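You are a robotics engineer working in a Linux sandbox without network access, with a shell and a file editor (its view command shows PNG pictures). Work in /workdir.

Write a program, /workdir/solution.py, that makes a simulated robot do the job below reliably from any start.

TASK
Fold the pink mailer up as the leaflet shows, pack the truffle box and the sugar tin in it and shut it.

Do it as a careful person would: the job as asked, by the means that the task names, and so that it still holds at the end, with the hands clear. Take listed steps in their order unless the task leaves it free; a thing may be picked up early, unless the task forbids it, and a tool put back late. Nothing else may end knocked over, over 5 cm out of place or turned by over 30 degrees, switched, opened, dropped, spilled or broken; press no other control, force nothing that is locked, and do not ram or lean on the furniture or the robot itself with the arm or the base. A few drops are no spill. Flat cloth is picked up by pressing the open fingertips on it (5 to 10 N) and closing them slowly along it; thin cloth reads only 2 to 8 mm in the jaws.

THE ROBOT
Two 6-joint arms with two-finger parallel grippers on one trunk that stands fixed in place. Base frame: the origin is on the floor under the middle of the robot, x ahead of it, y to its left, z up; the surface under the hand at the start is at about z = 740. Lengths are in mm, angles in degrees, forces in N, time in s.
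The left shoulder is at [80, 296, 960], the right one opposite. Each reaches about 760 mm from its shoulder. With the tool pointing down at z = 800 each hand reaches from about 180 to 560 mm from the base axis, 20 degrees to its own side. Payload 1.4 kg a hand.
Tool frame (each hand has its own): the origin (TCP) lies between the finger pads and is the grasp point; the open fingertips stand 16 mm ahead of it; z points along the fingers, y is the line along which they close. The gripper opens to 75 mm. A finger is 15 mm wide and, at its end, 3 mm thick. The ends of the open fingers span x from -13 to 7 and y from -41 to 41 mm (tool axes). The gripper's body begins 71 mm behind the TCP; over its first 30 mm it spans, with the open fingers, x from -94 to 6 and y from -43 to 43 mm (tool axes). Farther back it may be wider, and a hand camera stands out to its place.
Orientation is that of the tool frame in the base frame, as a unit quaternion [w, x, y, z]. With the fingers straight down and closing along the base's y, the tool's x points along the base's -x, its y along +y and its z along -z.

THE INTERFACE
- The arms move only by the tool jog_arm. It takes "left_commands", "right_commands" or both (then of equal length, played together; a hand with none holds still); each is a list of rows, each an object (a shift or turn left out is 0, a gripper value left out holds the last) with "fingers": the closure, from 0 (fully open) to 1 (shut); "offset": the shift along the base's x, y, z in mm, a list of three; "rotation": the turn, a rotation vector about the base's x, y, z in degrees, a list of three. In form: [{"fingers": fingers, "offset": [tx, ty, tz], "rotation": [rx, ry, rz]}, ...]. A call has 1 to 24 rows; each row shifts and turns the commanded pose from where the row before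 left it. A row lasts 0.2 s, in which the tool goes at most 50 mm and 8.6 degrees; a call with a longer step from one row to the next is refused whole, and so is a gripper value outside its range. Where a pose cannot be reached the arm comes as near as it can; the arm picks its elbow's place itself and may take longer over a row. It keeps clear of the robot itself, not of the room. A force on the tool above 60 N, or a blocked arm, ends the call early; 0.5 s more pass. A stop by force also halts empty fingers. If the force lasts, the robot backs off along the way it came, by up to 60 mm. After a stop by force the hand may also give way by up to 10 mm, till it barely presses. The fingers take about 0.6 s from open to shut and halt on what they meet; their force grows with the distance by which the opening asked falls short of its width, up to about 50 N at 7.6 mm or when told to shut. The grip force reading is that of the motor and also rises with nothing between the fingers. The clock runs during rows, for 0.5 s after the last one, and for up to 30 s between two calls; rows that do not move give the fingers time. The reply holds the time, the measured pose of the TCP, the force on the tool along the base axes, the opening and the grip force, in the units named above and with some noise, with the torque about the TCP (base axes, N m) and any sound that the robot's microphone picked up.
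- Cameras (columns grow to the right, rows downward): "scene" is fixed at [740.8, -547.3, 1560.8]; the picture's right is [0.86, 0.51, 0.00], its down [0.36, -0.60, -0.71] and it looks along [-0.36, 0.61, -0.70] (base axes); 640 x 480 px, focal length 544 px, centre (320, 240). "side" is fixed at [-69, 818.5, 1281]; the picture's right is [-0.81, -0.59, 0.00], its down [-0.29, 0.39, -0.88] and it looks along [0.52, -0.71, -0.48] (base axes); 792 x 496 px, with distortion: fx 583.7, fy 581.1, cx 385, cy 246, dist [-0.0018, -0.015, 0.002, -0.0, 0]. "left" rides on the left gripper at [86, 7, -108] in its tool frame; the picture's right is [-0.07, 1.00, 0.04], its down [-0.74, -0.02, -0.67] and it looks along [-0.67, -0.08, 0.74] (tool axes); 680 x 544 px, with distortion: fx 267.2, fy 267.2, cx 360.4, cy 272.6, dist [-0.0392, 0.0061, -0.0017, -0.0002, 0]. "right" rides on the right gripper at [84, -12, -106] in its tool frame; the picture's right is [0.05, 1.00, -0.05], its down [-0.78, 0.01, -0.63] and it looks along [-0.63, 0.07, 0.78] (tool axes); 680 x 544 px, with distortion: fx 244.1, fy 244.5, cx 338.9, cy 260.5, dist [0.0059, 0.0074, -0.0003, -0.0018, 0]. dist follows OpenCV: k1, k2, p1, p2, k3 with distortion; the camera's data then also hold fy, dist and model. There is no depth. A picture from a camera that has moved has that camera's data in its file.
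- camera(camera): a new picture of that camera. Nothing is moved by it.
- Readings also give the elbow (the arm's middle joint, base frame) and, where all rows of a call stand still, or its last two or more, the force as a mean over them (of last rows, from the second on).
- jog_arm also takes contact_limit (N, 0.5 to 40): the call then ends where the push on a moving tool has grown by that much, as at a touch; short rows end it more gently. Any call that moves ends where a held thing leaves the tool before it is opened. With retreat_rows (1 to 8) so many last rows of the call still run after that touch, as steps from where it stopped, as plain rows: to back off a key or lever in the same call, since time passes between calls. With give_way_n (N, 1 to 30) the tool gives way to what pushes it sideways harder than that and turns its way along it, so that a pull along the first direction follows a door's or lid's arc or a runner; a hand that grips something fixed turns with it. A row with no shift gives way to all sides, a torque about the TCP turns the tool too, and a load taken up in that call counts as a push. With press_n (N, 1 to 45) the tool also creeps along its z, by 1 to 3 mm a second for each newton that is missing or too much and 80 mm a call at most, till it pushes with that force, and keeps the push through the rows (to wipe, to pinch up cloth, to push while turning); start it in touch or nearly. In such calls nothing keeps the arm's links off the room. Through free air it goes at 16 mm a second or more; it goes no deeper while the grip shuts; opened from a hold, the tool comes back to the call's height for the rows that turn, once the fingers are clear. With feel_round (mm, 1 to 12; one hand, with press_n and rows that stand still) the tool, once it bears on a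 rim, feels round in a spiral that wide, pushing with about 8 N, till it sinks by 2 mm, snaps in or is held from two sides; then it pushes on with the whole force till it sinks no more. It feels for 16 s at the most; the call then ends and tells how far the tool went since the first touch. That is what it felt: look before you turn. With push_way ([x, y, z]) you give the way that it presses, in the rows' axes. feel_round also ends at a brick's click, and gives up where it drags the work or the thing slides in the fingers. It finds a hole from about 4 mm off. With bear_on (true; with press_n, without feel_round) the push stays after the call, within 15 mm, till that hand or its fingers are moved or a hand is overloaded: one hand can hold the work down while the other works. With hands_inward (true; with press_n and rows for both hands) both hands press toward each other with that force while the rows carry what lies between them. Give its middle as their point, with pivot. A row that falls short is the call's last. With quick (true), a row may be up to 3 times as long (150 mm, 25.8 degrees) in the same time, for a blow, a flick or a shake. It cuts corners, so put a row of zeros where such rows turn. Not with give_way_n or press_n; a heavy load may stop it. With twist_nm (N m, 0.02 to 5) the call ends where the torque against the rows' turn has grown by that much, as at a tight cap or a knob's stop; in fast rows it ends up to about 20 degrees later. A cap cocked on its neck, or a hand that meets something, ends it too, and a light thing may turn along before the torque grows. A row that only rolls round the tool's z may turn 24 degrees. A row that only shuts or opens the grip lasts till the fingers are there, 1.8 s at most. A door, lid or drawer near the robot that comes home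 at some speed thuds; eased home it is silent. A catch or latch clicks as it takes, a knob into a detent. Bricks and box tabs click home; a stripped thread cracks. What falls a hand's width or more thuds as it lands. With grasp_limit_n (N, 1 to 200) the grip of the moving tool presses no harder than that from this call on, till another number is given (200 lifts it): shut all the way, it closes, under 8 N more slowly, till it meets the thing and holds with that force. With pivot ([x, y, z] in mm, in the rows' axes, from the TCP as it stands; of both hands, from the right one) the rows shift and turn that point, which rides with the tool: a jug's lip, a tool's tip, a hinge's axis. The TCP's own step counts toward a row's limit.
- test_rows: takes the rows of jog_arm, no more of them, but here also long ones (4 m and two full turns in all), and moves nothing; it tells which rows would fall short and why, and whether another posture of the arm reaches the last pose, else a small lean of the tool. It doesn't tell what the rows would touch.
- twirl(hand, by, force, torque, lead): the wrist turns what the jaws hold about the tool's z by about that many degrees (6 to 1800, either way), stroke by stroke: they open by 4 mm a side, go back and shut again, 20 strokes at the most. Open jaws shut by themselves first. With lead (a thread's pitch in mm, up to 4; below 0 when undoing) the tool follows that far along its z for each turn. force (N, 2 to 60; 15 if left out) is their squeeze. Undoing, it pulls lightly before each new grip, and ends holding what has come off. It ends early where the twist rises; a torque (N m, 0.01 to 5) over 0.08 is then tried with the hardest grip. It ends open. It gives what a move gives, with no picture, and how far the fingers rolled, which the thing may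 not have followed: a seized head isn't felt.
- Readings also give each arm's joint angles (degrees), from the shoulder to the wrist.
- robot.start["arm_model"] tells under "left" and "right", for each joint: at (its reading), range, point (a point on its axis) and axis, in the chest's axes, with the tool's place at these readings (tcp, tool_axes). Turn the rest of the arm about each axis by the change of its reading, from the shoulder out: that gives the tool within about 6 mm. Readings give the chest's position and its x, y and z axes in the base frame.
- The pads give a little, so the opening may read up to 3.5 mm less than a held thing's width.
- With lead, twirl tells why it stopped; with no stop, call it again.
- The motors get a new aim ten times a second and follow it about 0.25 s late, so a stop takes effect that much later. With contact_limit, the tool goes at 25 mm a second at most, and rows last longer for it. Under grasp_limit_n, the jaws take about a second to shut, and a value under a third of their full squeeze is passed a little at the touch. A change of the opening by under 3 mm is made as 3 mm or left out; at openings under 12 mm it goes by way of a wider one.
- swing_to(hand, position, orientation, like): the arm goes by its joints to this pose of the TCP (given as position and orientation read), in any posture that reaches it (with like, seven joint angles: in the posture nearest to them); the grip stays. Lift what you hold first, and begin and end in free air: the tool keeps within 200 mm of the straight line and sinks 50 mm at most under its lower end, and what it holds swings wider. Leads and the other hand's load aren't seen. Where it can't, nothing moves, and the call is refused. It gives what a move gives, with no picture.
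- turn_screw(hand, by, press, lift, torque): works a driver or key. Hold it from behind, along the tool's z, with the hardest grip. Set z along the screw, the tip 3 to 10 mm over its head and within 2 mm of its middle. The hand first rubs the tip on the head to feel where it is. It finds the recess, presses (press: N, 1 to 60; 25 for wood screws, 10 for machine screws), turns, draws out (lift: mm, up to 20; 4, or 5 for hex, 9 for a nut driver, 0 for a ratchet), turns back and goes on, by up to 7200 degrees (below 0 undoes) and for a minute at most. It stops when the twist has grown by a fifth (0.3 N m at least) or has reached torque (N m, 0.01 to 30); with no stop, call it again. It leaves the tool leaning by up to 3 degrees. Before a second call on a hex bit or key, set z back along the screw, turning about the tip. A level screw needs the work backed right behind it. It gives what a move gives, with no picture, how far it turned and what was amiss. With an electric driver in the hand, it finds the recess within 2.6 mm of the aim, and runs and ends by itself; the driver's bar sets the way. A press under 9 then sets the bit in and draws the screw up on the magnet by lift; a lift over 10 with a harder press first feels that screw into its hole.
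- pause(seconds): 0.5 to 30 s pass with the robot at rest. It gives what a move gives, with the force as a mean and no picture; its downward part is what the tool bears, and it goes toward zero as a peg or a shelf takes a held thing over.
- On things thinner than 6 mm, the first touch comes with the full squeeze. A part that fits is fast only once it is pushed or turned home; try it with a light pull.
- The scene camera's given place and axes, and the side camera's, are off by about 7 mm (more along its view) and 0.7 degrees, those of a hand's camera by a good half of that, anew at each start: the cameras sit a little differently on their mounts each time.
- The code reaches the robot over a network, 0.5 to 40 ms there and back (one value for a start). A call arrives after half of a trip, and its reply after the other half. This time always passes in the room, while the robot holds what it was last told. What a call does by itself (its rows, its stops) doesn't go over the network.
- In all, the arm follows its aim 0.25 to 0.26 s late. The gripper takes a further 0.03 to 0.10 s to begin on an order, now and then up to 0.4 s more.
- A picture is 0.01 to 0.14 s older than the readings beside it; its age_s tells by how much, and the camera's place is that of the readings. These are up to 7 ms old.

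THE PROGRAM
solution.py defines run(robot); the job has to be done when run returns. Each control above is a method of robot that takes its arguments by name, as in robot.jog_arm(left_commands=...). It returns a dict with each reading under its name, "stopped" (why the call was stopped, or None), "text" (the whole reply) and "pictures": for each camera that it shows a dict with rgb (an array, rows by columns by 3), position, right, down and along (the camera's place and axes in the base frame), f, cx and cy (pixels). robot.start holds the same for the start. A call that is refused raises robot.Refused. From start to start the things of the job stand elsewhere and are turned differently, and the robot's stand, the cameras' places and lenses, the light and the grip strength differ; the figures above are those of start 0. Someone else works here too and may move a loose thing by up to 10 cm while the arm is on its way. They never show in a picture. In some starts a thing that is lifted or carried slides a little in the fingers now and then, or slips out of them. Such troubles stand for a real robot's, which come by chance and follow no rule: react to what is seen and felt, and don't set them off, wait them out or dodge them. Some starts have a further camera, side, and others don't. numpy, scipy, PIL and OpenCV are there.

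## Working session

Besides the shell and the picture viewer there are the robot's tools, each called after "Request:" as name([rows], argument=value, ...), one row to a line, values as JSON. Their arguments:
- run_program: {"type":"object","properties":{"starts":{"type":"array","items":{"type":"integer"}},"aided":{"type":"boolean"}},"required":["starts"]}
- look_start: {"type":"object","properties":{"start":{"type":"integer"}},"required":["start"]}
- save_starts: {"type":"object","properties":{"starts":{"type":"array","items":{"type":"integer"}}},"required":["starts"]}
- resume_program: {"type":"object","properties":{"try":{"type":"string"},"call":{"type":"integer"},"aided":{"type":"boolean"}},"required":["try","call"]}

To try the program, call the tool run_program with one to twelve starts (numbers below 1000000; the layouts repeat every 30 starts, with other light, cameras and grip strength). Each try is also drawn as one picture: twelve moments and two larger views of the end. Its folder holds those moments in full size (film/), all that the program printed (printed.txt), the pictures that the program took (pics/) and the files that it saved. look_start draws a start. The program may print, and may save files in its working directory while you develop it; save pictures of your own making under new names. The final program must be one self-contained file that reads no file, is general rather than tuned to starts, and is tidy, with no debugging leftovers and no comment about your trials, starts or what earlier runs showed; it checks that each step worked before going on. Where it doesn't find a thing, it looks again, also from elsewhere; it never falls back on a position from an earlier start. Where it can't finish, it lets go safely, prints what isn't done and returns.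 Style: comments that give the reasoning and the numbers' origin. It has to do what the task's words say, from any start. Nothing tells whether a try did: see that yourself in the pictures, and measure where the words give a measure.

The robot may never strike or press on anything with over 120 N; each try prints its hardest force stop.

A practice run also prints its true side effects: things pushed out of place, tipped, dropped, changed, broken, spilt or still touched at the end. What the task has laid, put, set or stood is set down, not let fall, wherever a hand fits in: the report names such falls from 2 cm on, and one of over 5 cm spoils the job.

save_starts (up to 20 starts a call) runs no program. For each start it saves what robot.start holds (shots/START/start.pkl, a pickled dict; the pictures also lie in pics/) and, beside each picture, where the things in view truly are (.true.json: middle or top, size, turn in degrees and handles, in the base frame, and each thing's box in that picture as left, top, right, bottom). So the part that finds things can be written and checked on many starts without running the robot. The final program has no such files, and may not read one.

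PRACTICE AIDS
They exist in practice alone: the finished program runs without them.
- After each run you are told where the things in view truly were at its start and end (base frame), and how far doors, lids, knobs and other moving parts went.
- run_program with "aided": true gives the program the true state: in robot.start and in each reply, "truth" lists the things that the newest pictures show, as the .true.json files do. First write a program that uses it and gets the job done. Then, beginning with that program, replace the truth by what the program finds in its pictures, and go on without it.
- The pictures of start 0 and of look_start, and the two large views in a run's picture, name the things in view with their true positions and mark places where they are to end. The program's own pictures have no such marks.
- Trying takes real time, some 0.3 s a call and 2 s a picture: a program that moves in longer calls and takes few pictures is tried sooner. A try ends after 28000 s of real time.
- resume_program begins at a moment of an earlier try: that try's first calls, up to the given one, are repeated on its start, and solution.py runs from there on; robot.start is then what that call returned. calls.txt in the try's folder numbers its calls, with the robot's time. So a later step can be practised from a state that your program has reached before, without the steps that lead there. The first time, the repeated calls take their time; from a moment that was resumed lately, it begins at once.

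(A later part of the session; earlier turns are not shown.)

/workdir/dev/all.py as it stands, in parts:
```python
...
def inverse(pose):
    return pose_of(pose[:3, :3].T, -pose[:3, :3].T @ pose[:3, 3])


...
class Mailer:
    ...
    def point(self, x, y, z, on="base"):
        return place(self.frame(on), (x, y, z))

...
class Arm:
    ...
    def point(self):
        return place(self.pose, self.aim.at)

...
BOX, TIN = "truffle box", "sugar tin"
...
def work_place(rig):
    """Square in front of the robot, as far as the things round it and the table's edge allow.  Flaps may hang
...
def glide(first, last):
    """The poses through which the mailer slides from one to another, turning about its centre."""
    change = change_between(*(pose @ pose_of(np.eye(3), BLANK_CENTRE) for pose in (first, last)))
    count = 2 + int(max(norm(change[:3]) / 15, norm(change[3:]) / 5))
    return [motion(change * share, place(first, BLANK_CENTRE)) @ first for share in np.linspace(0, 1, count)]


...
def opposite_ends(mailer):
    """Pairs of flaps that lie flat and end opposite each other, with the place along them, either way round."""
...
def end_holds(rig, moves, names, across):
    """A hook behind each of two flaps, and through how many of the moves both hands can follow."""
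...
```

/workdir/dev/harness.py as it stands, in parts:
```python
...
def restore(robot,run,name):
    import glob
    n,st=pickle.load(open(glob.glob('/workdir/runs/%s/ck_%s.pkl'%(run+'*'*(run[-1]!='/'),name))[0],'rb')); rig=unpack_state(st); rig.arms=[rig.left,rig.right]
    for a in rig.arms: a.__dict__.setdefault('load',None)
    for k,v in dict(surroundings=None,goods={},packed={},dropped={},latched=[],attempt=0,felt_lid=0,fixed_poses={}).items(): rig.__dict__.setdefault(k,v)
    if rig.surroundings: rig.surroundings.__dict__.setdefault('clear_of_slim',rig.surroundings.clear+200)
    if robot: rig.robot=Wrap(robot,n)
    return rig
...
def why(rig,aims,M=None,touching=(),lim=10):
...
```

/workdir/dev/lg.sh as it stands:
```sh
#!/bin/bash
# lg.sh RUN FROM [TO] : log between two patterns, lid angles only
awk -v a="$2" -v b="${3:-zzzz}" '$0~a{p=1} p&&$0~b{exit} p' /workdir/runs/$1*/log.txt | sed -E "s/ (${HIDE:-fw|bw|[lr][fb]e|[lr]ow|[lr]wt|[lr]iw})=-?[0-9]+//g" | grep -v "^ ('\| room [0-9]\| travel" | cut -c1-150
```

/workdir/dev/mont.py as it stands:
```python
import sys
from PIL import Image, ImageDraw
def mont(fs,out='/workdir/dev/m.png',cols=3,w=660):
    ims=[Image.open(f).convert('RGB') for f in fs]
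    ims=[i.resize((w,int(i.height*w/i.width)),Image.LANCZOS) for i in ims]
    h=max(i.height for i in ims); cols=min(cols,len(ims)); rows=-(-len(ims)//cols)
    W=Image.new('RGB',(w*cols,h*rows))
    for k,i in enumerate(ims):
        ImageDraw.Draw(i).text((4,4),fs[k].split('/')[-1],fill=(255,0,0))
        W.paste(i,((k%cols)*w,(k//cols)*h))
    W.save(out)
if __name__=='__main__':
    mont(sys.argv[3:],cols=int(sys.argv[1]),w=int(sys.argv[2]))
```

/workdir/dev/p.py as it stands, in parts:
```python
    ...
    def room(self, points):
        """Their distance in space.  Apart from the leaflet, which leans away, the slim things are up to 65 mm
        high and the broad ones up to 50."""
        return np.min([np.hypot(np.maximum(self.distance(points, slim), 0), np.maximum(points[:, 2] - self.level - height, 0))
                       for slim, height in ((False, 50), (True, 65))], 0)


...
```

```bash
cd /workdir; HIDE='bw|[lr][fb]e|[lr]ow|[lr]wt|[lr]iw' dev/lg.sh 112_start8 "fold the left lid wing" | head -150; cat runs/112_start8/notes.txt | tail -8
```

```text
== fold the left lid wing 0
#449 look lr 0.75 [424.7 -1.7] -88.8
 #450 hold r [47.9 -54.9 50. ] err [-0.1 4.1 2. ] push [-0.4 -0.2 -15.6] w 2.6
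 #452 l [-123.8 60.7 123.4] err [0.2 -0.8 -2.5] push [-0.5 -0.2 0.7] w 2.0
 #452 r [47.2 -55.5 50.2] err [-0.8 3.5 2.2] push [-0.1 -0.2 -15.1] w 2.6
 #454 TRUE [426, -15, 752] -91 fw=90 rlw=95
 #455 l [-84.2 15.4 125.6] err [-0.7 -4.3 -2.2] push [-0.7 -0.2 0.4] w 2.0
 #457 TRUE [425, -15, 751] -91 fw=90 l=-2 llw=86 rlw=95
 #459 l [-39.8 47.3 131.8] err [-0.6 2.9 5.1] push [-0.1 -0.1 0.7] w 24.2
 #460 l [-39. 48.4 132.6] err [0.2 4. 5.9] push [0.2 0.4 0.4] w 24.2
 #461 l [-39. 48.4 132.6] err [0.2 4. 5.9] push [0.2 0.4 0.4] w 24.2
 #463 TRUE [426, -16, 751] -91 fw=90 l=-5 llw=160 rlw=95
#468 look lr 0.81 [425. -3.2] -89.8 l=-2(-1) llw=96(+1)
 #469 TRUE [426, -16, 751] -91 fw=90 l=-1 llw=95 rlw=95
== fold the tuck flap 0
#474 look rl 0.70 [425.8 -3.9] -89.9
 #475 hold l [-46.3 -59.8 50.3] err [1.7 -0.8 2.3] push [-0.1 0.2 -15.4] w 2.4
 #477 r [20.7 65.5 223.3] err [0.7 0.3 -0.3] push [-0. -0.2 -0.1] w 2.0
 #477 l [-46.3 -59.8 50.4] err [1.7 -0.8 2.4] push [-0.1 0.2 -15.5] w 2.4
 #479 TRUE [425, -16, 751] -91 fw=90 l=-3 llw=94 rlw=95
 #480 r [21.2 19.9 190.5] err [1.2 -3. -1.6] push [-3.1 4.5 -1.3] w 2.0
 #482 TRUE [426, -16, 751] -91 fw=90 tf=76 llw=94 rlw=95
 #484 r [19.8 23.4 182.9] err [-0.2 3.2 16.8] push [-0.4 1. -4.2] w 23.8
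 #485 r [19.8 23.8 183.3] err [-0.2 3.5 17.2] push [-0.4 1.6 -6.5] w 24.2
 #486 r [19.8 23.9 183. ] err [-0.2 3.7 17. ] push [-0.5 2.5 -8.6] w 24.4
 #487 r [19.5 25.1 182.8] err [-0.5 4.8 16.7] push [0.5 1.6 -9.9] w 24.4
 #488 r [19.5 25.1 182.8] err [-0.5 4.8 16.7] push [0.5 1.6 -9.9] w 24.4
 #490 TRUE [426, -16, 751] -91 fw=90 l=11 tf=67 llw=94 rlw=95
#495 look rl 0.83 [424.3 -3.2] -89.6 l=3(+2) tf=36(-0)
 #496 TRUE [426, -16, 751] -91 fw=90 l=2 tf=36 llw=94 rlw=95
== fold the tuck flap 1
#500 look rl 0.77 [423.7 -3.5] -89.5
 #501 hold l [-53.1 -59.2 48.5] err [1. -0.2 0.5] push [-0.5 -0.1 -14.6] w 2.6
 #503 r [20.9 26.8 213.3] err [0.9 0.3 -1.1] push [0.2 -0.2 0.1] w 2.0
 #503 l [-52.9 -59.6 48.5] err [1.3 -0.6 0.5] push [-0.6 -0.1 -14.3] w 2.6
 #505 TRUE [425, -16, 752] -91 fw=90 l=2 tf=36 llw=94 rlw=95
 #506 r [21.4 13. 193. ] err [1.4 0.4 -0.8] push [0. 0.1 0. ] w 2.0
 #508 TRUE [425, -16, 752] -91 fw=90 l=3 tf=69 llw=94 rlw=95
 #510 r [20.2 17.2 184.1] err [0.2 6. 22.1] push [-0.5 1.1 -4.8] w 24.0
 #511 r [20.1 17.7 184.4] err [0.1 6.6 22.4] push [0. 0.9 -6.1] w 24.2
 #512 r [19.9 18.4 184.2] err [-0.1 7.2 22.2] push [0.4 0.7 -7.4] w 24.4
 #513 r [19.9 18.2 183.5] err [-0.1 7.1 21.5] push [0.1 1.4 -8.4] w 24.4
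 #514 r [19.9 18.2 183.5] err [-0.1 7.1 21.5] push [0.1 1.4 -8.4] w 24.4
 #516 TRUE [425, -16, 751] -91 fw=90 l=13 tf=66 llw=94 rlw=95
#521 look rl 0.87 [423.1 -4. ] -89.2 l=2(+2) tf=35(-1)
 #522 TRUE [425, -16, 751] -91 fw=90 tf=36 llw=94 rlw=95
== fold the tuck flap 2
#526 look rl 0.72 [423.5 -4.6] -89.3
 #527 hold l [-47.3 -59.7 50. ] err [0.7 -0.7 2. ] push [0.2 0.1 -16. ] w 2.4
 #529 r [20.5 28.6 215.5] err [0.5 0.3 0.6] push [-0.3 0.3 -0.3] w 2.0
 #529 l [-47. -60.2 50.2] err [1. -1.2 2.2] push [0.1 0.2 -15.7] w 2.4
 #531 TRUE [424, -16, 752] -91 fw=90 tf=37 llw=94 rlw=95
 #532 r [20.7 11.9 193.9] err [0.7 -2.2 -0.4] push [-2. 3.4 -1. ] w 2.0
 #534 TRUE [424, -16, 751] -91 fw=90 l=2 tf=69 llw=94 rlw=95
 #536 r [18.7 17.4 184.8] err [-1.3 5.2 22.3] push [-0.5 1.5 -5. ] w 24.6
 #537 r [18.9 17.4 185. ] err [-1.1 5.2 22.4] push [-0.6 2.5 -7. ] w 24.8
 #538 r [18.8 17.7 184.3] err [-1.2 5.5 21.7] push [-0.6 3.2 -9.5] w 25.2
 #539 r [18.5 18. 184.4] err [-1.5 5.7 21.8] push [-0.4 3.3 -10.6] w 25.2
 #540 r [18.5 18. 184.4] err [-1.5 5.7 21.8] push [-0.4 3.3 -10.6] w 25.2
 #542 TRUE [424, -16, 751] -91 fw=90 l=10 tf=70 llw=94 rlw=95
#547 look rl 0.85 [422.4 -3.8] -89.1 l=3(+2) tf=37(-1)
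 #548 TRUE [424, -16, 751] -91 fw=90 l=1 tf=37 llw=94 rlw=95
== fold the tuck flap 3
#552 look rl 0.73 [422.5 -4.6] -89.1
 #553 hold l [-47.2 -61.6 48.5] err [0.8 -2.6 0.5] push [-0.4 0.1 -15. ] w 2.6
 #555 r [18.8 25.2 215.2] err [-1.2 -1.4 1.1] push [-0.1 0.3 -0.2] w 2.0
 #555 l [-46. -60.8 49.1] err [2. -1.8 1.1] push [-0.8 0. -14.5] w 2.6
 #557 TRUE [422, -16, 752] -90 fw=90 l=1 tf=37 llw=94 rlw=95
 #558 r [19.3 10.6 194.1] err [-0.7 -2.5 0. ] push [-1.8 3.1 -0.9] w 2.0
 #560 TRUE [422, -16, 751] -90 fw=90 l=3 tf=69 llw=94 rlw=95
 #562 r [18.4 16.6 186. ] err [-1.6 5.1 23.8] push [-0.7 1.9 -5.4] w 25.0
 #563 r [18.2 17.1 185.8] err [-1.8 5.5 23.6] push [-0.1 1.9 -7.1] w 25.2
 #564 r [18.2 17.1 184.4] err [-1.8 5.5 22.2] push [0.1 2.3 -8.6] w 25.2
 #565 r [18.1 17.4 181.6] err [-1.9 5.8 19.4] push [0.8 1.6 -9.4] w 25.2
 #566 r [18.1 17.4 181.6] err [-1.9 5.8 19.4] push [0.8 1.6 -9.4] w 25.2
 #568 TRUE [422, -16, 751] -90 fw=90 l=9 tf=97 llw=94 rlw=95
stopped in row 3 (right hand): the held thing left the tool; the commanded pose is now the measured one [-0.8, 0.6, 0.0] [0.4, 0.1, -0.2]
#574 look rl 0.82 [420.7 -4.2] -89.1 l=3(+1) tf=57(+1)
 #575 TRUE [422, -17, 751] -90 fw=90 l=2 tf=56 llw=94 rlw=95
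== tuck in the lid 0
 #577 TRUE [422, -17, 751] -90 fw=90 l=2 tf=56 llw=94 rlw=95
#591 look lr 0.94 [420.4 -4.6] -89.1 l=3(+2) tf=55(-0)
== tuck in the lid 1
 #593 TRUE [422, -17, 751] -90 fw=90 l=2 tf=56 llw=94 rlw=95
#606 look lr 0.94 [420.5 -4.7] -89.1 l=3(+2) tf=55(-0)
== tuck in the lid 2
#610 look rl 0.89 [421.3 -5.2] -88.9
 #611 hold l [-86.5 -23.5 68.4] err [1.5 -1.5 -0.1] push [-1.3 -0.1 -16.3] w 43.6
 #612 r [24.5 14.6 204.7] err [-0.5 -0.4 -1.7] push [-0.4 0.3 0.6] w 49.0
 #613 TRUE [422, -14, 751] -91 fw=90 l=2 tf=59 llw=94 rlw=95
 #614 r [24.6 5.9 185.6] err [-0.4 -1.9 0.5] push [-0.3 0.4 -1. ] w 54.0
 #615 TRUE [422, -14, 751] -91 fw=90 l=4 tf=80 llw=94 rlw=95
 #616 r [26.2 16.4 161.9] err [1.2 4.8 -1.2] push [-0.7 1.5 -2.6] w 54.0
 #617 TRUE [422, -14, 751] -91 fw=90 l=3 tf=116 llw=94 rlw=95
 #618 r [25.6 15.8 161.6] err [0.6 4.2 -1.5] push [-0.6 0.9 -1.9] w 54.0
 #619 TRUE [422, -14, 751] -91 fw=90 l=3 tf=116 llw=94 rlw=95
 #620 r [25.1 -7.5 152.4] err [0.1 -5.4 -2.6] push [-0.4 -0.2 -1.6] w 50.4
 #621 TRUE [422, -14, 751] -91 fw=90 l=10 tf=112 llw=94 rlw=95
 #622 r [25.4 -9.3 151.2] err [0.4 -0.8 0.9] push [-0.7 -0.5 -2.1] w 50.4
 #623 TRUE [422, -14, 751] -91 fw=90 l=11 tf=112 llw=94 rlw=95
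 #627 r [24.2 -14.2 141.1] err [-0.8 6.8 2.9] push [-0.9 -0.9 -2.5] w 50.0
 #628 TRUE [421, -14, 751] -91 fw=90 l=14 tf=118 llw=94 rlw=95
 #629 r [23.3 -26.4 123.8] err [-1.7 5. -0.6] push [-0.3 -0.9 -1.7] w 50.0
 #630 TRUE [398, -12, 751] -92 fw=90 l=8 tf=130 llw=94 rlw=95
 #631 r [25.6 -37.6 105.9] err [0.6 1.8 -3.2] push [-0.4 -0.5 -1.2] w 50.0
 #632 TRUE [383, -13, 751] -92 fw=90 l=9 tf=128 llw=94 rlw=95
 #633 r [24.4 -41. 94.7] err [-0.6 3.9 2. ] push [-0.6 0.3 -2.2] w 50.0
 #634 TRUE [381, -13, 751] -92 fw=90 l=16 tf=128 llw=94 rlw=95
 #635 r [22.2 -39.8 84.3] err [-2.8 7.8 8.7] push [-1.8 2. -4.6] w 50.2
 #636 TRUE [381, -12, 751] -91 fw=90 l=23 tf=130 llw=94 rlw=95
 #637 r [19.7 -39.3 75.1] err [-5.3 8.7 8.1] push [-1.2 1.2 -3.9] w 50.2
 #638 TRUE [389, -10, 751] -90 fw=90 l=32 tf=126 llw=94 rlw=95
 #639 r [13.7 27. 106.8] err [-11.3 43. 39.5] push [-3.3 -0.6 -11.4] w 70.2
 #640 TRUE [386, -9, 769] -87 17 fw=90 l=36 tf=88 llw=94 rlw=95
TROUBLE the lid does not go down go run do_job act tuck_in press_home
 #641 TRUE [386, -9, 769] -87 17 fw=90 l=36 tf=88 llw=94 rlw=95
#653 look lr 0.96 [401.1 2. ] -80.1 l=17(+1) tf=75(+0)
route [(array([418., 0.]), -90)]
 room -10 lead_to
TROUBLE the hands find no room go run do_job settle lead_to choose
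#666 look lr 0.95 [401.1 1.8] -80.1 l=17(+0) tf=75(+0)
== tuck in the lid 4
#670 look rl 0.80 [401. 1.5] -80.1
 #671 hold l [-85.2 -24. 68.2] err [2.8 -2. -0.3] push [-2.2 0.1 -15.9] w 43.6
 #672 r [8.9 -20.1 175.4] err [-1.1 -0.9 -1.9] push [-0.8 0.8 0.5] w 58.0
 #673 TRUE [402, -7, 751] -82 fw=90 l=16 tf=77 llw=94 rlw=95
 #674 r [10.4 -15.9 163.4] err [0.4 0.9 0.9] push [-0.9 1.2 -1.5] w 58.0
 #675 TRUE [402, -7, 751] -82 fw=90 l=16 tf=93 llw=94 rlw=95
 #676 r [10.2 -4.1 146.5] err [0.2 5.5 -2.7] push [-0.5 1.8 -1.4] w 58.0
 #677 TRUE [402, -7, 751] -82 fw=90 l=16 tf=118 llw=94 rlw=95
 #678 r [11.1 -7.7 144.3] err [1.1 1.9 -5. ] push [-0.1 1.5 0.2] w 58.0
 #679 TRUE [402, -7, 751] -82 fw=90 l=17 tf=118 llw=94 rlw=95
 #682 r [10. -15.1 140.7] err [0. 6.7 3.3] push [-0.6 -0. -0.7] w 47.8
 #683 TRUE [415, -6, 751] -80 fw=90 l=26 tf=106 llw=94 rlw=95
 #684 r [9.6 -29. 126. ] err [-0.4 3. 2.4] push [-1.1 -0.4 -2.6] w 48.2
 #685 TRUE [413, -5, 751] -80 fw=90 l=38 tf=104 llw=94 rlw=95
 #686 r [10.2 -39.1 107.2] err [0.2 0.6 -1.3] push [-0.5 -0.6 -2.1] w 48.2
 #687 TRUE [413, -5, 751] -80 fw=90 l=50 tf=101 llw=94 rlw=95
 #688 r [9.5 -45.2 91.9] err [-0.5 -0.2 -0.4] push [-1.1 0.7 -2.8] w 48.2
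 #689 TRUE [412, -5, 751] -80 fw=90 l=58 tf=100 llw=94 rlw=95
 #690 r [7.4 -43.5 79.8] err [-2.6 4.2 4.3] push [-1.3 1.9 -3.6] w 48.2
 #691 TRUE [418, -3, 751] -81 fw=90 l=62 tf=98 llw=94 rlw=95
 #692 r [7.1 -43.1 70.5] err [-2.9 4.9 3.5] push [-0.6 1.1 -2.4] w 48.2
 #693 TRUE [421, -2, 751] -81 fw=91 l=67 tf=95 llw=94 rlw=95
 #694 r [6.6 -11.3 72.2] err [-3.4 4.7 4.8] push [-1.3 1.3 -6.8] w 70.0
 #695 TRUE [414, -1, 751] -82 fw=91 l=86 tf=56 llw=94 rlw=95
 #697 r [7.3 -9.5 69.2] err [-2.7 6.5 1.8] push [-0.5 0.2 -26.4] w 70.2
 #698 TRUE [414, -1, 751] -82 fw=91 l=88 tf=27 llw=94 rlw=95
 #699 r [5.6 -10.6 71.2] err [-4.4 5.5 3.8] push [-0.7 0.6 -5.4] w 70.0
 #700 TRUE [414, 0, 751] -82 fw=91 l=87 tf=39 llw=94 rlw=95
{'name': 'tuck flap', 'across': 20, 'slant': 38, 'camera_side': -1, 'turn': 78, 'last': 114} [-48. -59.] [ 7.1 -0.  -7.1]
{'name': 'tuck flap', 'across': 20, 'slant': 45, 'camera_side': -1, 'turn': 70, 'last': 114} [-54.1 -59. ] [ 6.2 -0.  -7.9]
{'name': 'tuck flap', 'across': 20, 'slant': 45, 'camera_side': -1, 'turn': 70, 'last': 114} [-48. -59.] [ 7.1 -0.  -7.1]
{'name': 'tuck flap', 'across': 20, 'slant': 45, 'camera_side': -1, 'turn': 70, 'last': 114} [-48. -59.] [ 7.1 -0.  -7.1]
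 [-88. -30.] [ 7.9 -0.  -6.2]
 [-88. -22.] [ 8.5 -0.  -5.3]
 [-88. -22.] [ 8.5 -0.  -5.3]
 [-88. -22.] [ 8.5 -0.  -5.3]
```

```bash
cd /workdir/dev; R=../runs/112_start8; ls $R | grep -E "p4[78][0-9]|p490" | tr '\n' ' '; python mont.py 3 560 $R/p478_left.jpg $R/p481_left.jpg $R/p489_left.jpg $R/p479_right.jpg $R/p482_right.jpg $R/p490_right.jpg; grep -n "travel" $R/log.txt | tail -12; for r in 0 2 10 11; do echo $r; HIDE='fw|bw|[lr][fb]e|[lr]ow|[lr]wt|[lr]iw|[lr]lw' ./lg.sh 112_start$r/ "fold the tuck flap" "tuck in" | grep -v " l \[" ; done
```

```text
p478_left.jpg p479_right.jpg p481_left.jpg p482_right.jpg p489_left.jpg p490_right.jpg 261: travel: none 7.6725058582607915 0.024781308878857544
262:TROUBLE no free way for the right arm do_job act tuck_in set_up bring travel
265: travel r -1 ends 25 39 at 0/17 26 r own [-7 11 95 75 1 -6]
270: travel: none 38.95878249006262 0.20746832442108598
271:TROUBLE no free way for the right arm do_job act tuck_in set_up bring travel
273: travel r -0 ends 41 25 at 16/17 25 r own [-9 11 96 76 1 -6]
274: travel r -1 ends 25 39 at 0/17 26 r own [-7 11 95 75 1 -6]
279: travel r -0 ends 39 5 at 19/20 5 r own [26 46 35 86 28 -58]
310: travel r -1 ends 25 41 at 0/19 26 r own [-7 11 95 75 1 -6]
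315: travel r -1 ends 42 25 at 18/19 25 r own [-9 11 96 76 1 -6]
316: travel r -1 ends 25 41 at 0/19 26 r own [-7 11 95 75 1 -6]
354: travel r -1 ends 42 25 at 18/19 25 r own [-9 11 96 76 1 -6]
0
2
10
11awk: fatal: cannot open file `/workdir/runs/112_start0/*/log.txt' for reading: No such file or directory
awk: fatal: cannot open file `/workdir/runs/112_start2/*/log.txt' for reading: No such file or directory
awk: fatal: cannot open file `/workdir/runs/112_start10/*/log.txt' for reading: No such file or directory
awk: fatal: cannot open file `/workdir/runs/112_start11/*/log.txt' for reading: No such file or directory
```

View /workdir/dev/m.png

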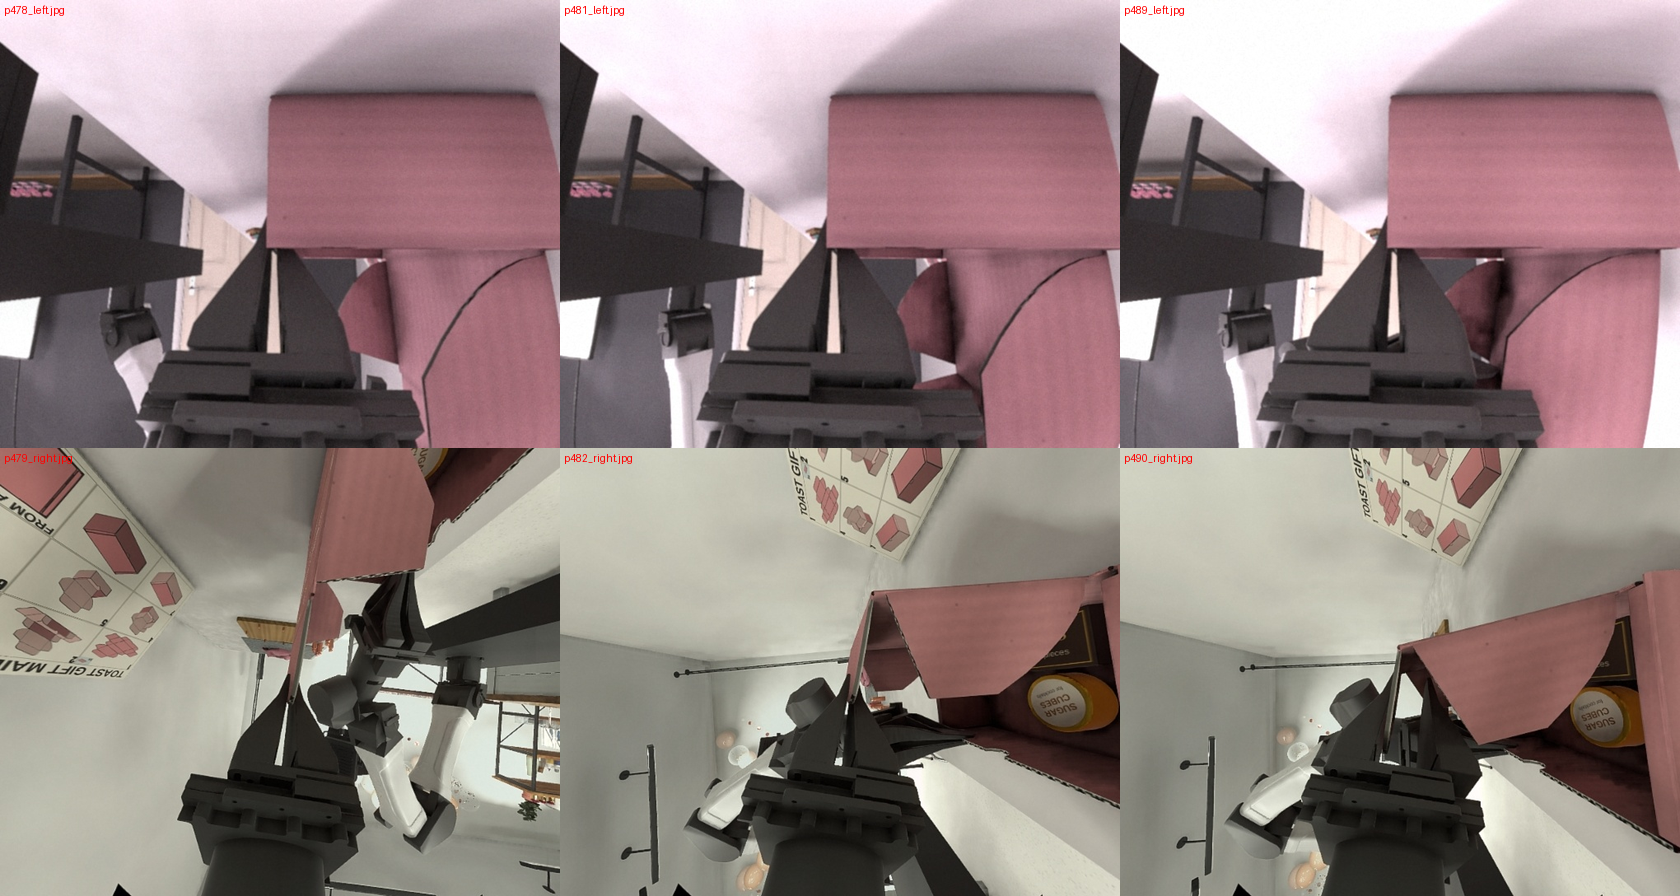

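```bash
cd /workdir/dev; sed -i 's#/workdir/runs/$1\*/log.txt#$(ls -d /workdir/runs/$1 /workdir/runs/$1* 2>/dev/null | head -1)/log.txt#' lg.sh; for r in 112_start0 112_start2 112_start10 112_start11 111_start6 111_start9; do echo $r; HIDE='fw|bw|[lr][fb]e|[lr]ow|[lr]wt|[lr]iw|llw' ./lg.sh $r "fold the tuck flap" "tuck in" | grep -v " l \[" | sed -E 's/ TRUE \[[^]]*\] -[0-9]+//' | awk '/ r \[/{l=$0; next} {if(l)print l,$0; else if(/==/)print; l=""}'; grep tuck ../runs/$r/notes.txt | cut -c22-90; done
```

```text
112_start0
== fold the tuck flap 0
 #490 r [21.3 61.4 221.6] err [1.3 -4.2 -2.1] push [1. -0.7 2.5] w 2.0  #492 tf=-2 rlw=98
 #493 r [20.5 24.4 189.9] err [0.5 1.3 -2.2] push [-4.3 3.9 -2.4] w 2.0  #495 l=-1 tf=78 rlw=98
 #499 r [18.7 23.9 169.4] err [-1.3 3.4 3.2] push [-5.7 6. -6. ] w 24.0  #501 l=2 tf=115 rlw=98
 'across': 20, 'slant': 45, 'camera_side': -1, 'turn': 78, 'last': 11
112_start2
== fold the tuck flap 0
 #484 r [19.1 65.7 222.1] err [-0.9 -0.6 -1.5] push [0.2 0.2 0.2] w 2.0  #486 l=-2 rlw=94
 #487 r [20.3 20.2 190.8] err [0.3 -3.6 -1.5] push [-2.6 4.4 -1. ] w 2.0  #489 l=1 tf=75 rlw=94
 #493 r [21. 17.1 153.3] err [1. -3.8 -13. ] push [1. 1.6 -3.8] w 24.2  #495 rlw=94
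== fold the tuck flap 1
 #508 r [19.7 31.1 209.7] err [-0.3 -0.7 0.5] push [-0.2 0.6 -0.5] w 2.0  #510 l=-1 tf=51 rlw=94
 #511 r [19.7 20.7 192.2] err [-0.3 -2.1 0.2] push [-1.2 2.3 -0.4] w 2.0  #513 tf=77 rlw=94
 #517 r [21.5 18.1 159.8] err [1.5 -2.2 -6.3] push [-0.3 2.5 -3.7] w 24.2  #519 l=4 tf=126 rlw=94
 'across': 20, 'slant': 45, 'camera_side': -1, 'turn': 78, 'last': 11
 'across': 20, 'slant': 45, 'camera_side': -1, 'turn': 78, 'last': 11
112_start10
== fold the tuck flap 0
 #515 r [19.8 63.9 222.5] err [-0.2 -0.7 -1.2] push [0.4 -0.3 1. ] w 2.1  #517 l=-1 rlw=96
 #518 r [20. 23.7 189.5] err [0. 1.3 -2.4] push [-0.1 -1.2 0.5] w 2.1  #520 tf=78 rlw=96
 #526 r [17.4 26.6 186.2] err [-2.6 6.7 20.2] push [-0.5 -0.4 -5. ] w 23.9  #528 l=2 tf=83 rlw=96
== fold the tuck flap 1
 #541 r [18.1 19.7 207.6] err [-1.9 0.1 -0. ] push [2.4 -2.9 2. ] w 2.1  #543 l=1 tf=50 rlw=96
 #544 r [17.7 13.5 193.7] err [-2.3 1.1 -0.1] push [1.8 -3.1 0.5] w 2.1  #546 l=1 tf=72 rlw=96
 #552 r [17.2 15.3 168. ] err [-2.8 4.3 6.1] push [2.2 -2.4 -3.3] w 24.4  #554 l=3 tf=115 rlw=96
 'across': 20, 'slant': 45, 'camera_side': -1, 'turn': 78, 'last': 11
 'across': 20, 'slant': 38, 'camera_side': -1, 'turn': 70, 'last': 11
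112_start11
== fold the tuck flap 0
 #505 r [20.6 64.7 220.3] err [0.6 -1.2 -3.3] push [0.6 -0.4 0.8] w 1.9  #507 l=-2 rlw=95
 #508 r [21. 26.1 191.5] err [1. 2.8 -0.8] push [2. -3.5 0.9] w 1.9  #510 l=-3 tf=81 rlw=95
 #516 r [20.1 28.8 187.7] err [0.1 8.1 21.5] push [2.6 -3.3 -4.4] w 23.9  #518 l=-2 tf=85 rlw=95
== fold the tuck flap 1
 #531 r [19.1 23.5 207.9] err [-0.9 -1. -0.8] push [0.8 -0.9 0.6] w 1.9  #533 l=1 tf=50 rlw=95
 #534 r [19.6 17.4 195. ] err [-0.4 0.4 -0.4] push [0.8 -1.3 0.4] w 1.9  #536 tf=71 rlw=95
 #542 r [19.7 17.4 170.1] err [-0.3 2.9 6.5] push [0.7 0.5 -3.5] w 24.3  #544 l=1 tf=112 rlw=95
 'across': 20, 'slant': 45, 'camera_side': -1, 'turn': 78, 'last': 11
 'across': 20, 'slant': 38, 'camera_side': -1, 'turn': 70, 'last': 11
111_start6
== fold the tuck flap 0
 #500 r [20.5 65.1 222.2] err [0.5 0.1 -1.5] push [-0. 0. 0.1] w 2.1  #502 l=-3 tf=1 rlw=95
 #503 r [21.6 25.5 191. ] err [1.6 2.9 -1. ] push [2.4 -3.4 1.2] w 2.1  #505 l=-2 tf=80 rlw=95
 #511 r [21.5 25.3 171.3] err [1.5 5.2 5.3] push [1.1 -1.5 -3.8] w 24.0  #513 l=-2 tf=115 rlw=95
 'across': 20, 'slant': 45, 'camera_side': -1, 'turn': 78, 'last': 11
111_start9
== fold the tuck flap 0
 #495 r [20.1 64.2 219.4] err [0.1 -0.9 -4.2] push [0.9 -0.4 0.8] w 2.0  #497 l=-1 tf=-1 rlw=96
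 #498 r [20.6 22. 189.6] err [0.6 -0.7 -2.4] push [-1. 1.3 -0.4] w 2.0  #500 l=3 tf=73 rlw=96
 #506 r [19.6 23.4 172.1] err [-0.4 3.2 6.1] push [1.6 -0.9 -3.8] w 24.1  #508 l=3 tf=109 rlw=96
 'across': 20, 'slant': 45, 'camera_side': -1, 'turn': 78, 'last': 11
```

```bash
cd /workdir/runs/112_start8; grep -E "^(48[0-9]) " texts.txt | cut -c1-250 | head; grep -E "^ *(48[3-7])\b" calls.txt | cut -c1-300; cd /workdir/dev;  python mont.py 3 560 ../runs/112_start10/p527_left.jpg ../runs/112_start10/p528_right.jpg ../runs/112_start10/p554_right.jpg ../runs/112_start11/p518_right.jpg ../runs/112_start2/p495_right.jpg ../runs/112_start8/p568_right.jpg
```

```text
480 left joints allow a turn about the tool's z of: [60.0, -180.0]
480 right joints allow a turn about the tool's z of: [200.0, -30.0]
481 taken
482 taken
483 left joints allow a turn about the tool's z of: [60.0, -180.0]
483 right joints allow a turn about the tool's z of: [200.0, -30.0]
484 left joints allow a turn about the tool's z of: [60.0, -180.0]
484 right joints allow a turn about the tool's z of: [200.0, -30.0]
485 left joints allow a turn about the tool's z of: [60.0, -180.0]
485 right joints allow a turn about the tool's z of: [200.0, -30.0]
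483 882.9 s jog_arm
484 884.8 s jog_arm
485 885.5 s jog_arm
486 886.2 s jog_arm
487 887.0 s jog_arm
```

View /workdir/dev/m.png

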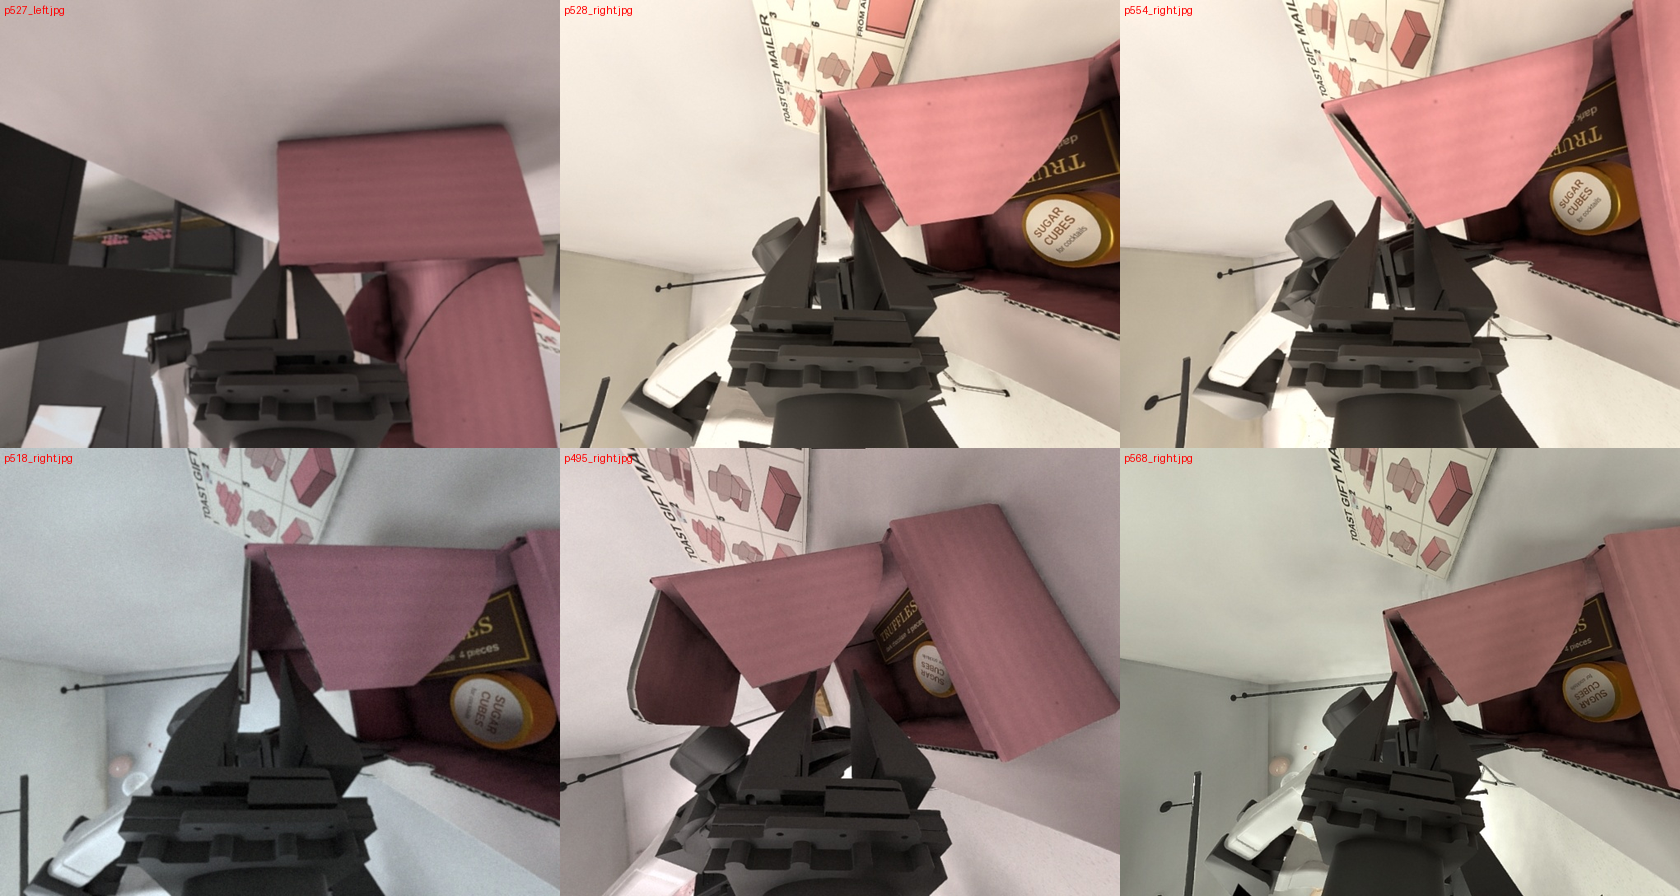

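```bash
cd /workdir; sed -n 1,140p src/i_*.py; cat dev/use.py; grep -h -A3 "== tuck in" runs/11[12]*/log.txt | grep hold; for r in runs/11[12]*; do awk '/== tuck in/{p=1} p&&/hold/{print; exit}' $r/log.txt; done
```

```text
# ------------------------------------------------------------------------------------------------
# Folding the tray.  The card keeps only a good half of any bend, somewhat more if it is held for some
# seconds.  So a flap that is to stand upright by itself has to be folded nearly flat first.
# ------------------------------------------------------------------------------------------------


def crease_torque(mailer, name, angle):
    """About what it takes (N mm) to bend a crease to this angle, as felt by the arm.  A crease is springy
    up to where it was bent before, a fresh one for 8 degrees, and it softens as it is bent farther."""
    rest = max(mailer.angles[name], 0)
    strength = PANEL[name].crease_length * np.interp(angle, (45, 110), (1.8, 1.0)) * (0.6 if "inner" in name else 1)
    return strength * np.clip((angle - rest) / ((30 if "inner" in name else 8) + 0.85 * rest), 0, 1)


def side_angles(side, outer, top, inner):
    return {f"{side} outer wall": outer, f"{side} wall top": top, f"{side} inner wall": inner}


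def hook(mailer, arm, panel, tilt, pitch, gap=36):
    """Jaws that open across a crease on the table.  The aim's point is the tip of the outer finger's inner face."""
    homeward = panel.axis * np.sign(mailer.way(*panel.axis) @ (arm_root(arm.side) - mailer.middle))
    axes = mailer.axes @ tool_axes(heading(homeward), tilt * panel.away + pitch * homeward)
    at = vec(2 + min(pitch, 4.5), math.copysign(gap / 2, axes[:, 1] @ mailer.way(*panel.away)), 16)
    return Aim(mailer.middle, axes, gap, at)


def scoop_stroke(mailer, arm, name, last, across, pitch, push):
    """A fingertip pushes on the cut edge of a flat flap and lifts it by friction."""
    panel, stages = PANEL[name], []
    spot, finger = panel.spot(panel.length, across), hook(mailer, arm, panel, 6, pitch)
    for angle in np.r_[0:10:2.5, steps(10, last, 5)]:
        state = mailer.folded({name: angle})
        force = state.way(*(crease_torque(mailer, name, angle) / panel.length * EZ - push * panel.away), on=name)
        stages.append((finger.but(point=state.point(*spot, on=name), force=force), state))
    # The flap follows the finger back, instead of snapping.
    behind, rest = mailer.way(*panel.away), mailer.folded({name: last / 2})
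    back = [(aim.but(force=0.3 * aim.force), state) for aim, state in stages[::-2] if state.angles[name] > 0.6 * last]
    return [(stages[0][0].slack(8 * behind + 30 * EZ), mailer), *stages, *back,
            (finger.but(point=rest.point(*spot, on=name) + 10 * behind + 30 * EZ), rest)]


def fold_stroke(mailer, arm, name, last, across, pitch, tilt):
    """A finger gets behind the edge of a flap that stands off the table, and folds it over."""
    panel, stages = PANEL[name], []
    for angle in steps(mailer.angles[name], last, 8):
        state, finger = mailer.folded({name: angle}), hook(mailer, arm, panel, np.interp(angle, (40, 90), (tilt, 12)), pitch)
        depth = min(0.27, 0.6 * sin(min(angle, 90))) * panel.length
        normal = state.way(*EZ, on=name)
        # At first the flap's edge bears on the finger's face, later the fingertip on the flap's face.
        inward, push = (finger.axes[:, 2], finger.axes[:, 1]) if angle < 78 else (-state.way(*panel.away, on=name), normal)
        force = push / (push @ normal) * crease_torque(mailer, name, angle) / (panel.length - 8)
        stages.append((finger.but(point=state.point(*panel.spot(panel.length, across), on=name) + depth * inward,
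                                  force=force), state))
    # The flap follows the finger back, instead of snapping up.
    back = [(aim.slack(), state) for aim, state in stages[::-2] if state.angles[name] > 0.6 * last]
    behind = stages[0][0].slack(mailer.way(*panel.away) * 10)
    return [(behind.but(30 * EZ), mailer), (behind, mailer), *stages, *back, (back[-1][0].but(35 * EZ), back[-1][1])]


def holds_for(name):
    return partial(floor_holds, rows=(85, 40, 20)) if PANEL[name].parent == "back wall" else floor_holds


def scoop(rig, arm, name, last, acrosses, seconds):
    """Lifts a flat flap off the table.  That takes up to 3 N, so with a friction of 0.6 a push of 5 N.  From
    about 10 N on the soft fingertip rides up over the edge.  A further attempt tries another push."""
    push = (6.8, 8.4, 5.6, 10, 7.5)[rig.attempt % 5]
    plans = (partial(scoop_stroke, arm=arm, name=name, last=last, across=across, pitch=pitch, push=push)
             for pitch in (8, 0, 16, 24) for across in acrosses)
    start, at_edge, *aims = set_up(rig, arm, plans, [name], holds_for(name))
    highest = int(np.argmax([aim.point[2] for aim in aims[:-1]]))
    behind = rig.mailer.way(*PANEL[name].away)
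    # The fingertip sticks to the table, so it may only just touch it on its way to the edge.
    outside = at_edge.slack(5 * behind)
    work(rig, arm, start, outside.but(6 * EZ), outside.but(-1.5 * EZ), speed=12)
    floor = np.clip((arm.point - outside.point)[2] - 1.5, -4, 0) * EZ
    work(rig, arm, at_edge.but(floor, force=at_edge.force - 2.5 * EZ), speed=4, rest=2)
    show(rig, arm)
    found = floor + behind * np.clip((arm.point - at_edge.point) @ behind, -5, 1)
    drive(rig, arm, [aim.but(found) for aim in aims[:highest + 1]], 1, 1.5, speed=12)
    rig.robot.pause(seconds=seconds)
    work(rig, arm, *aims[highest + 1:], speed=20)
    finish_stroke(rig, arm, {name: 0.47 * last})


def fold_over(rig, arm, name, last, acrosses, seconds):
    """Folds a flap that stands off the table to the angle `last`, and keeps it there for a while."""
    plans = (partial(fold_stroke, arm=arm, name=name, last=last, across=across, pitch=pitch, tilt=tilt)
             for tilt in (12, 2) for pitch in (20, 35, 5) for across in acrosses[::-1])
    aims = set_up(rig, arm, plans, [name], holds_for(name))
    deepest = max(k for k, aim in enumerate(aims) if aim.force.any())
    work(rig, arm, *aims[:deepest + 1], speed=12)
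    # Beyond 135 degrees the front wall's ears meet the sides, and each degree takes about a newton more.
    # The push slants as far as the table's friction allows, or the fingertip would slide toward the crease.
    down = rig.mailer.way(*-EZ - 0.12 * PANEL[name].away)
    while (missing := last - rig.mailer.angle_to(name, arm.point)) > 1 and arm.aim.force[2] > -34:
        rig.move(arm, arm.aim.but(force=arm.aim.force + np.clip(missing, 2, 7) * down))
    rig.robot.pause(seconds=seconds)
    show(rig, arm); truth(rig, arm.side)
    work(rig, arm, *aims[deepest + 1:], speed=20)
    finish_stroke(rig, arm, {name: 0.6 * last} | {panel.name: -15 for panel in PANELS if panel.parent == name})


def crease_front_wall(rig, arm):
    """This bends both front ears backward alike, and the nearer one is the better seen."""
    fold_over(rig, arm, "front wall", 152, [x * arm.sign for x in (26, 50)], 6)
    rig.mailer = rig.mailer.bent(f"{rig.other(arm).side} front ear", rig.mailer.angles[f"{arm.side} front ear"])


def lift_back_ear(rig, arm):
    scoop(rig, arm, f"{arm.side} back ear", 50, [85], 1)


def crease_back_ear(rig, arm):
    fold_over(rig, arm, f"{arm.side} back ear", 148, [85], 5)


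def crease_side(rig, arm):
    scoop(rig, arm, f"{arm.side} inner wall", 66, [0, -15], 6)


def raise_stroke(mailer, side, last, steep, lean, slant):
    """Takes the inner wall by its faces and pulls the outer wall up by it, till the hand leans inward by `lean`.
    A `steep` hand stays above the things on the table; the shutting jaws bring the wall up to its slope."""
    outer, top, name = side_angles(side, 0, 0, 0)
    panel, fold = PANEL[name], mailer.angles[name]
    z, x = -panel.away * cos(slant) + EY * sin(slant), -EY * cos(slant) - panel.away * sin(slant)

    def stage(angle, gap, off=0, aside=0, pull=0):
        below = angle + mailer.angles[top]
        state = mailer.folded({outer: angle, name: np.clip(fold, steep - below, 90 + lean - below)})
        point = state.point(*panel.spot(42, 0) + (HALF_CARD - aside) * EZ - off * z, on=name)
        force = state.way(0, 0, pull * crease_torque(mailer, outer, angle) / (INNER_X - OUTER_X), on=outer)
        return Aim(point, state.frame(name)[:3, :3] @ np.c_[x, np.cross(z, x), z], gap, force=force), state

    first, rest = mailer.angles[outer], 0.58 * last
    aside = max(panel.length * sin(steep - first - mailer.bend(name)) - 27, 0)
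    return [stage(first, 70, 45, aside), stage(first, 70, 0, aside),
            *(stage(angle, 0, pull=1) for angle in steps(first, last, 6)),
            *(stage(angle, 0) for angle in steps(last - 8, rest, 8)), stage(rest, 36), stage(rest, 36), stage(rest, 36, 45)]
import glob,pickle,json,sys,time
exec(compile(''.join(open(f).read() for f in sorted(glob.glob('/workdir/src/*.py'))),'/workdir/dev/all.py','exec'))
open('/workdir/dev/all.py','w').write(''.join(open(f).read() for f in sorted(glob.glob('/workdir/src/*.py'))))
np.set_printoptions(precision=1,suppress=True,linewidth=200)
def things(s):
    T={}
    for f in sorted(glob.glob(f'/workdir/shots/{s}/pics/*.true.json')):
        for t in json.load(open(f))['things']: T[t['name']]=t
    return T
def start(s): return pickle.load(open(f'/workdir/shots/{s}/start.pkl','rb'))
def load(f):
    p=json.load(open(f.replace('.png','.json'))); p['rgb']=cv2.imread(f)[...,::-1].copy(); return p
def sheet(ims,cols,out='/workdir/dev/m.png'):
    h=max(i.shape[0] for i in ims); w=max(i.shape[1] for i in ims); S=np.zeros((h*-(-len(ims)//cols),w*cols,3),np.uint8)
    for k,i in enumerate(ims): S[k//cols*h:,k%cols*w:][:i.shape[0],:i.shape[1]]=i if i.ndim==3 else i[...,None]
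    cv2.imwrite(out,S[...,::-1])
exec(open('/workdir/dev/harness.py').read())
exec(open('/workdir/dev/seq.py').read())
 #525 hold l [-84.7 -26.8 70.5] err [3.3 3.2 2. ] push [-1.1 -0.2 -17.2] w 43.6
 #566 hold l [-86.3 -19.3 69.9] err [1.7 2.7 1.4] push [0.6 0.5 -19.1] w 43.5
 #556 hold l [-86. -20.2 71.9] err [2. 1.8 3.4] push [-0.2 -0. -18.4] w 43.3
 #531 hold l [-86.1 -21.2 71.4] err [1.9 0.8 2.9] push [0. 0.1 -18.7] w 43.7
 #671 hold l [-85.2 -24. 68.2] err [2.8 -2. -0.3] push [-2.2 0.1 -15.9] w 43.6
 #525 hold l [-84.7 -26.8 70.5] err [3.3 3.2 2. ] push [-1.1 -0.2 -17.2] w 43.6
 #520 hold l [-84. -31.2 70.7] err [4. -1.2 2.2] push [-0.9 0.3 -17.9] w 43.5
 #513 hold l [-84.5 -30. 70.1] err [3.5 0. 1.6] push [-1.2 0. -17.3] w 43.5
 #566 hold l [-86.3 -19.3 69.9] err [1.7 2.7 1.4] push [0.6 0.5 -19.1] w 43.5
 #556 hold l [-86. -20.2 71.9] err [2. 1.8 3.4] push [-0.2 -0. -18.4] w 43.3
 #531 hold l [-86.1 -21.2 71.4] err [1.9 0.8 2.9] push [0. 0.1 -18.7] w 43.7
 #611 hold l [-86.5 -23.5 68.4] err [1.5 -1.5 -0.1] push [-1.3 -0.1 -16.3] w 43.6
```

```bash
cd /workdir/dev; cat > t.py <<'E'
from use import *
rig=restore(None,'112_start12/','cal'); del rig.goods[TIN]
goal=work_place(rig); poses=glide(rig.mailer.pose,goal)[:16]; moves=[p@inverse(poses[0]) for p in poses]; print(len(moves))
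for ends in opposite_ends(rig.mailer):
    h,c=end_holds(rig,moves,*ends); print(ends,c,[a.point[:2] for a in h.values()],'|',why(rig,{rig.left:h[rig.left]}),'|',why(rig,{rig.right:h[rig.right]}), [round(rig.room(a,x)) for a,x in h.items()])
E
python t.py
```

```text
15
(['left back ear', 'right back ear'], 87) 0 [array([620.5,  47. ]), array([351.7, -67. ])] | -91 l own [-24  88  15  81 -15  40] |  [-91, 25]
(['right back ear', 'left back ear'], 87) 0 [array([351.7, -67. ]), array([620.5,  47. ])] |  | -114 r own [ 33  88  14  91 -10  98] [27, -114]
(['left front ear', 'right front ear'], -87) 0 [array([552.6, 207.2]), array([283.8,  93.2])] |  | -60 r own [ 60  53  79  45 -14 128] [31, -60]
(['right front ear', 'left front ear'], -87) 0 [array([283.8,  93.2]), array([552.6, 207.2])] |  | -139 r own [ 47  89  14  93  -7 112] [55, -139]
(['left inner wall', 'right inner wall'], 0) 0 [array([666.7, 161. ]), array([237.6, -20.8])] | -95 l own [-13  88  15  84 -15  51] | -57 r own [ 57  32 118  25 -14 125] [-95, -57]
(['right inner wall', 'left inner wall'], 0) 0 [array([237.6, -20.8]), array([666.7, 161. ])] |  | -166 r own [ 38  89  14  91  -8 104] [18, -166]
(['left lid wing', 'right lid wing'], 195) 0 [array([658.1, -54.4]), array([ 398.4, -164.5])] | -130 l own [-31  88  15  79 -15  33] |  [-130, 48]
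(['right lid wing', 'left lid wing'], 195) 0 [array([ 398.4, -164.5]), array([658.1, -54.4])] |  | -108 r own [ 23  88  14  89 -11  88] [27, -108]
(['front wall', 'tuck flap'], -40) 0 [array([440. , 201.2]), array([ 606.4, -191.4])] | -74 l own [-15  43 100  43 -15 142] | -59 r own [15 87 14 69 12 -9] [-74, -59]
(['tuck flap', 'front wall'], -40) 0 [array([ 606.4, -191.4]), array([440. , 201.2])] | -153 l own [-40  88  15  97  -7 114] | -96 r own [ 53  88  14  73 -13  28] [-153, -96]
(['front wall', 'tuck flap'], 40) 0 [array([366.3, 170. ]), array([ 532.8, -222.7])] | -65 l own [-24  33 118  32 -15 133] |  [-65, 54]
(['tuck flap', 'front wall'], 40) 0 [array([ 532.8, -222.7]), array([366.3, 170. ])] | -138 l own [-46  88  15  96  -9 108] | -63 r own [ 57  87  14  75 -13  32] [-138, -63]
```

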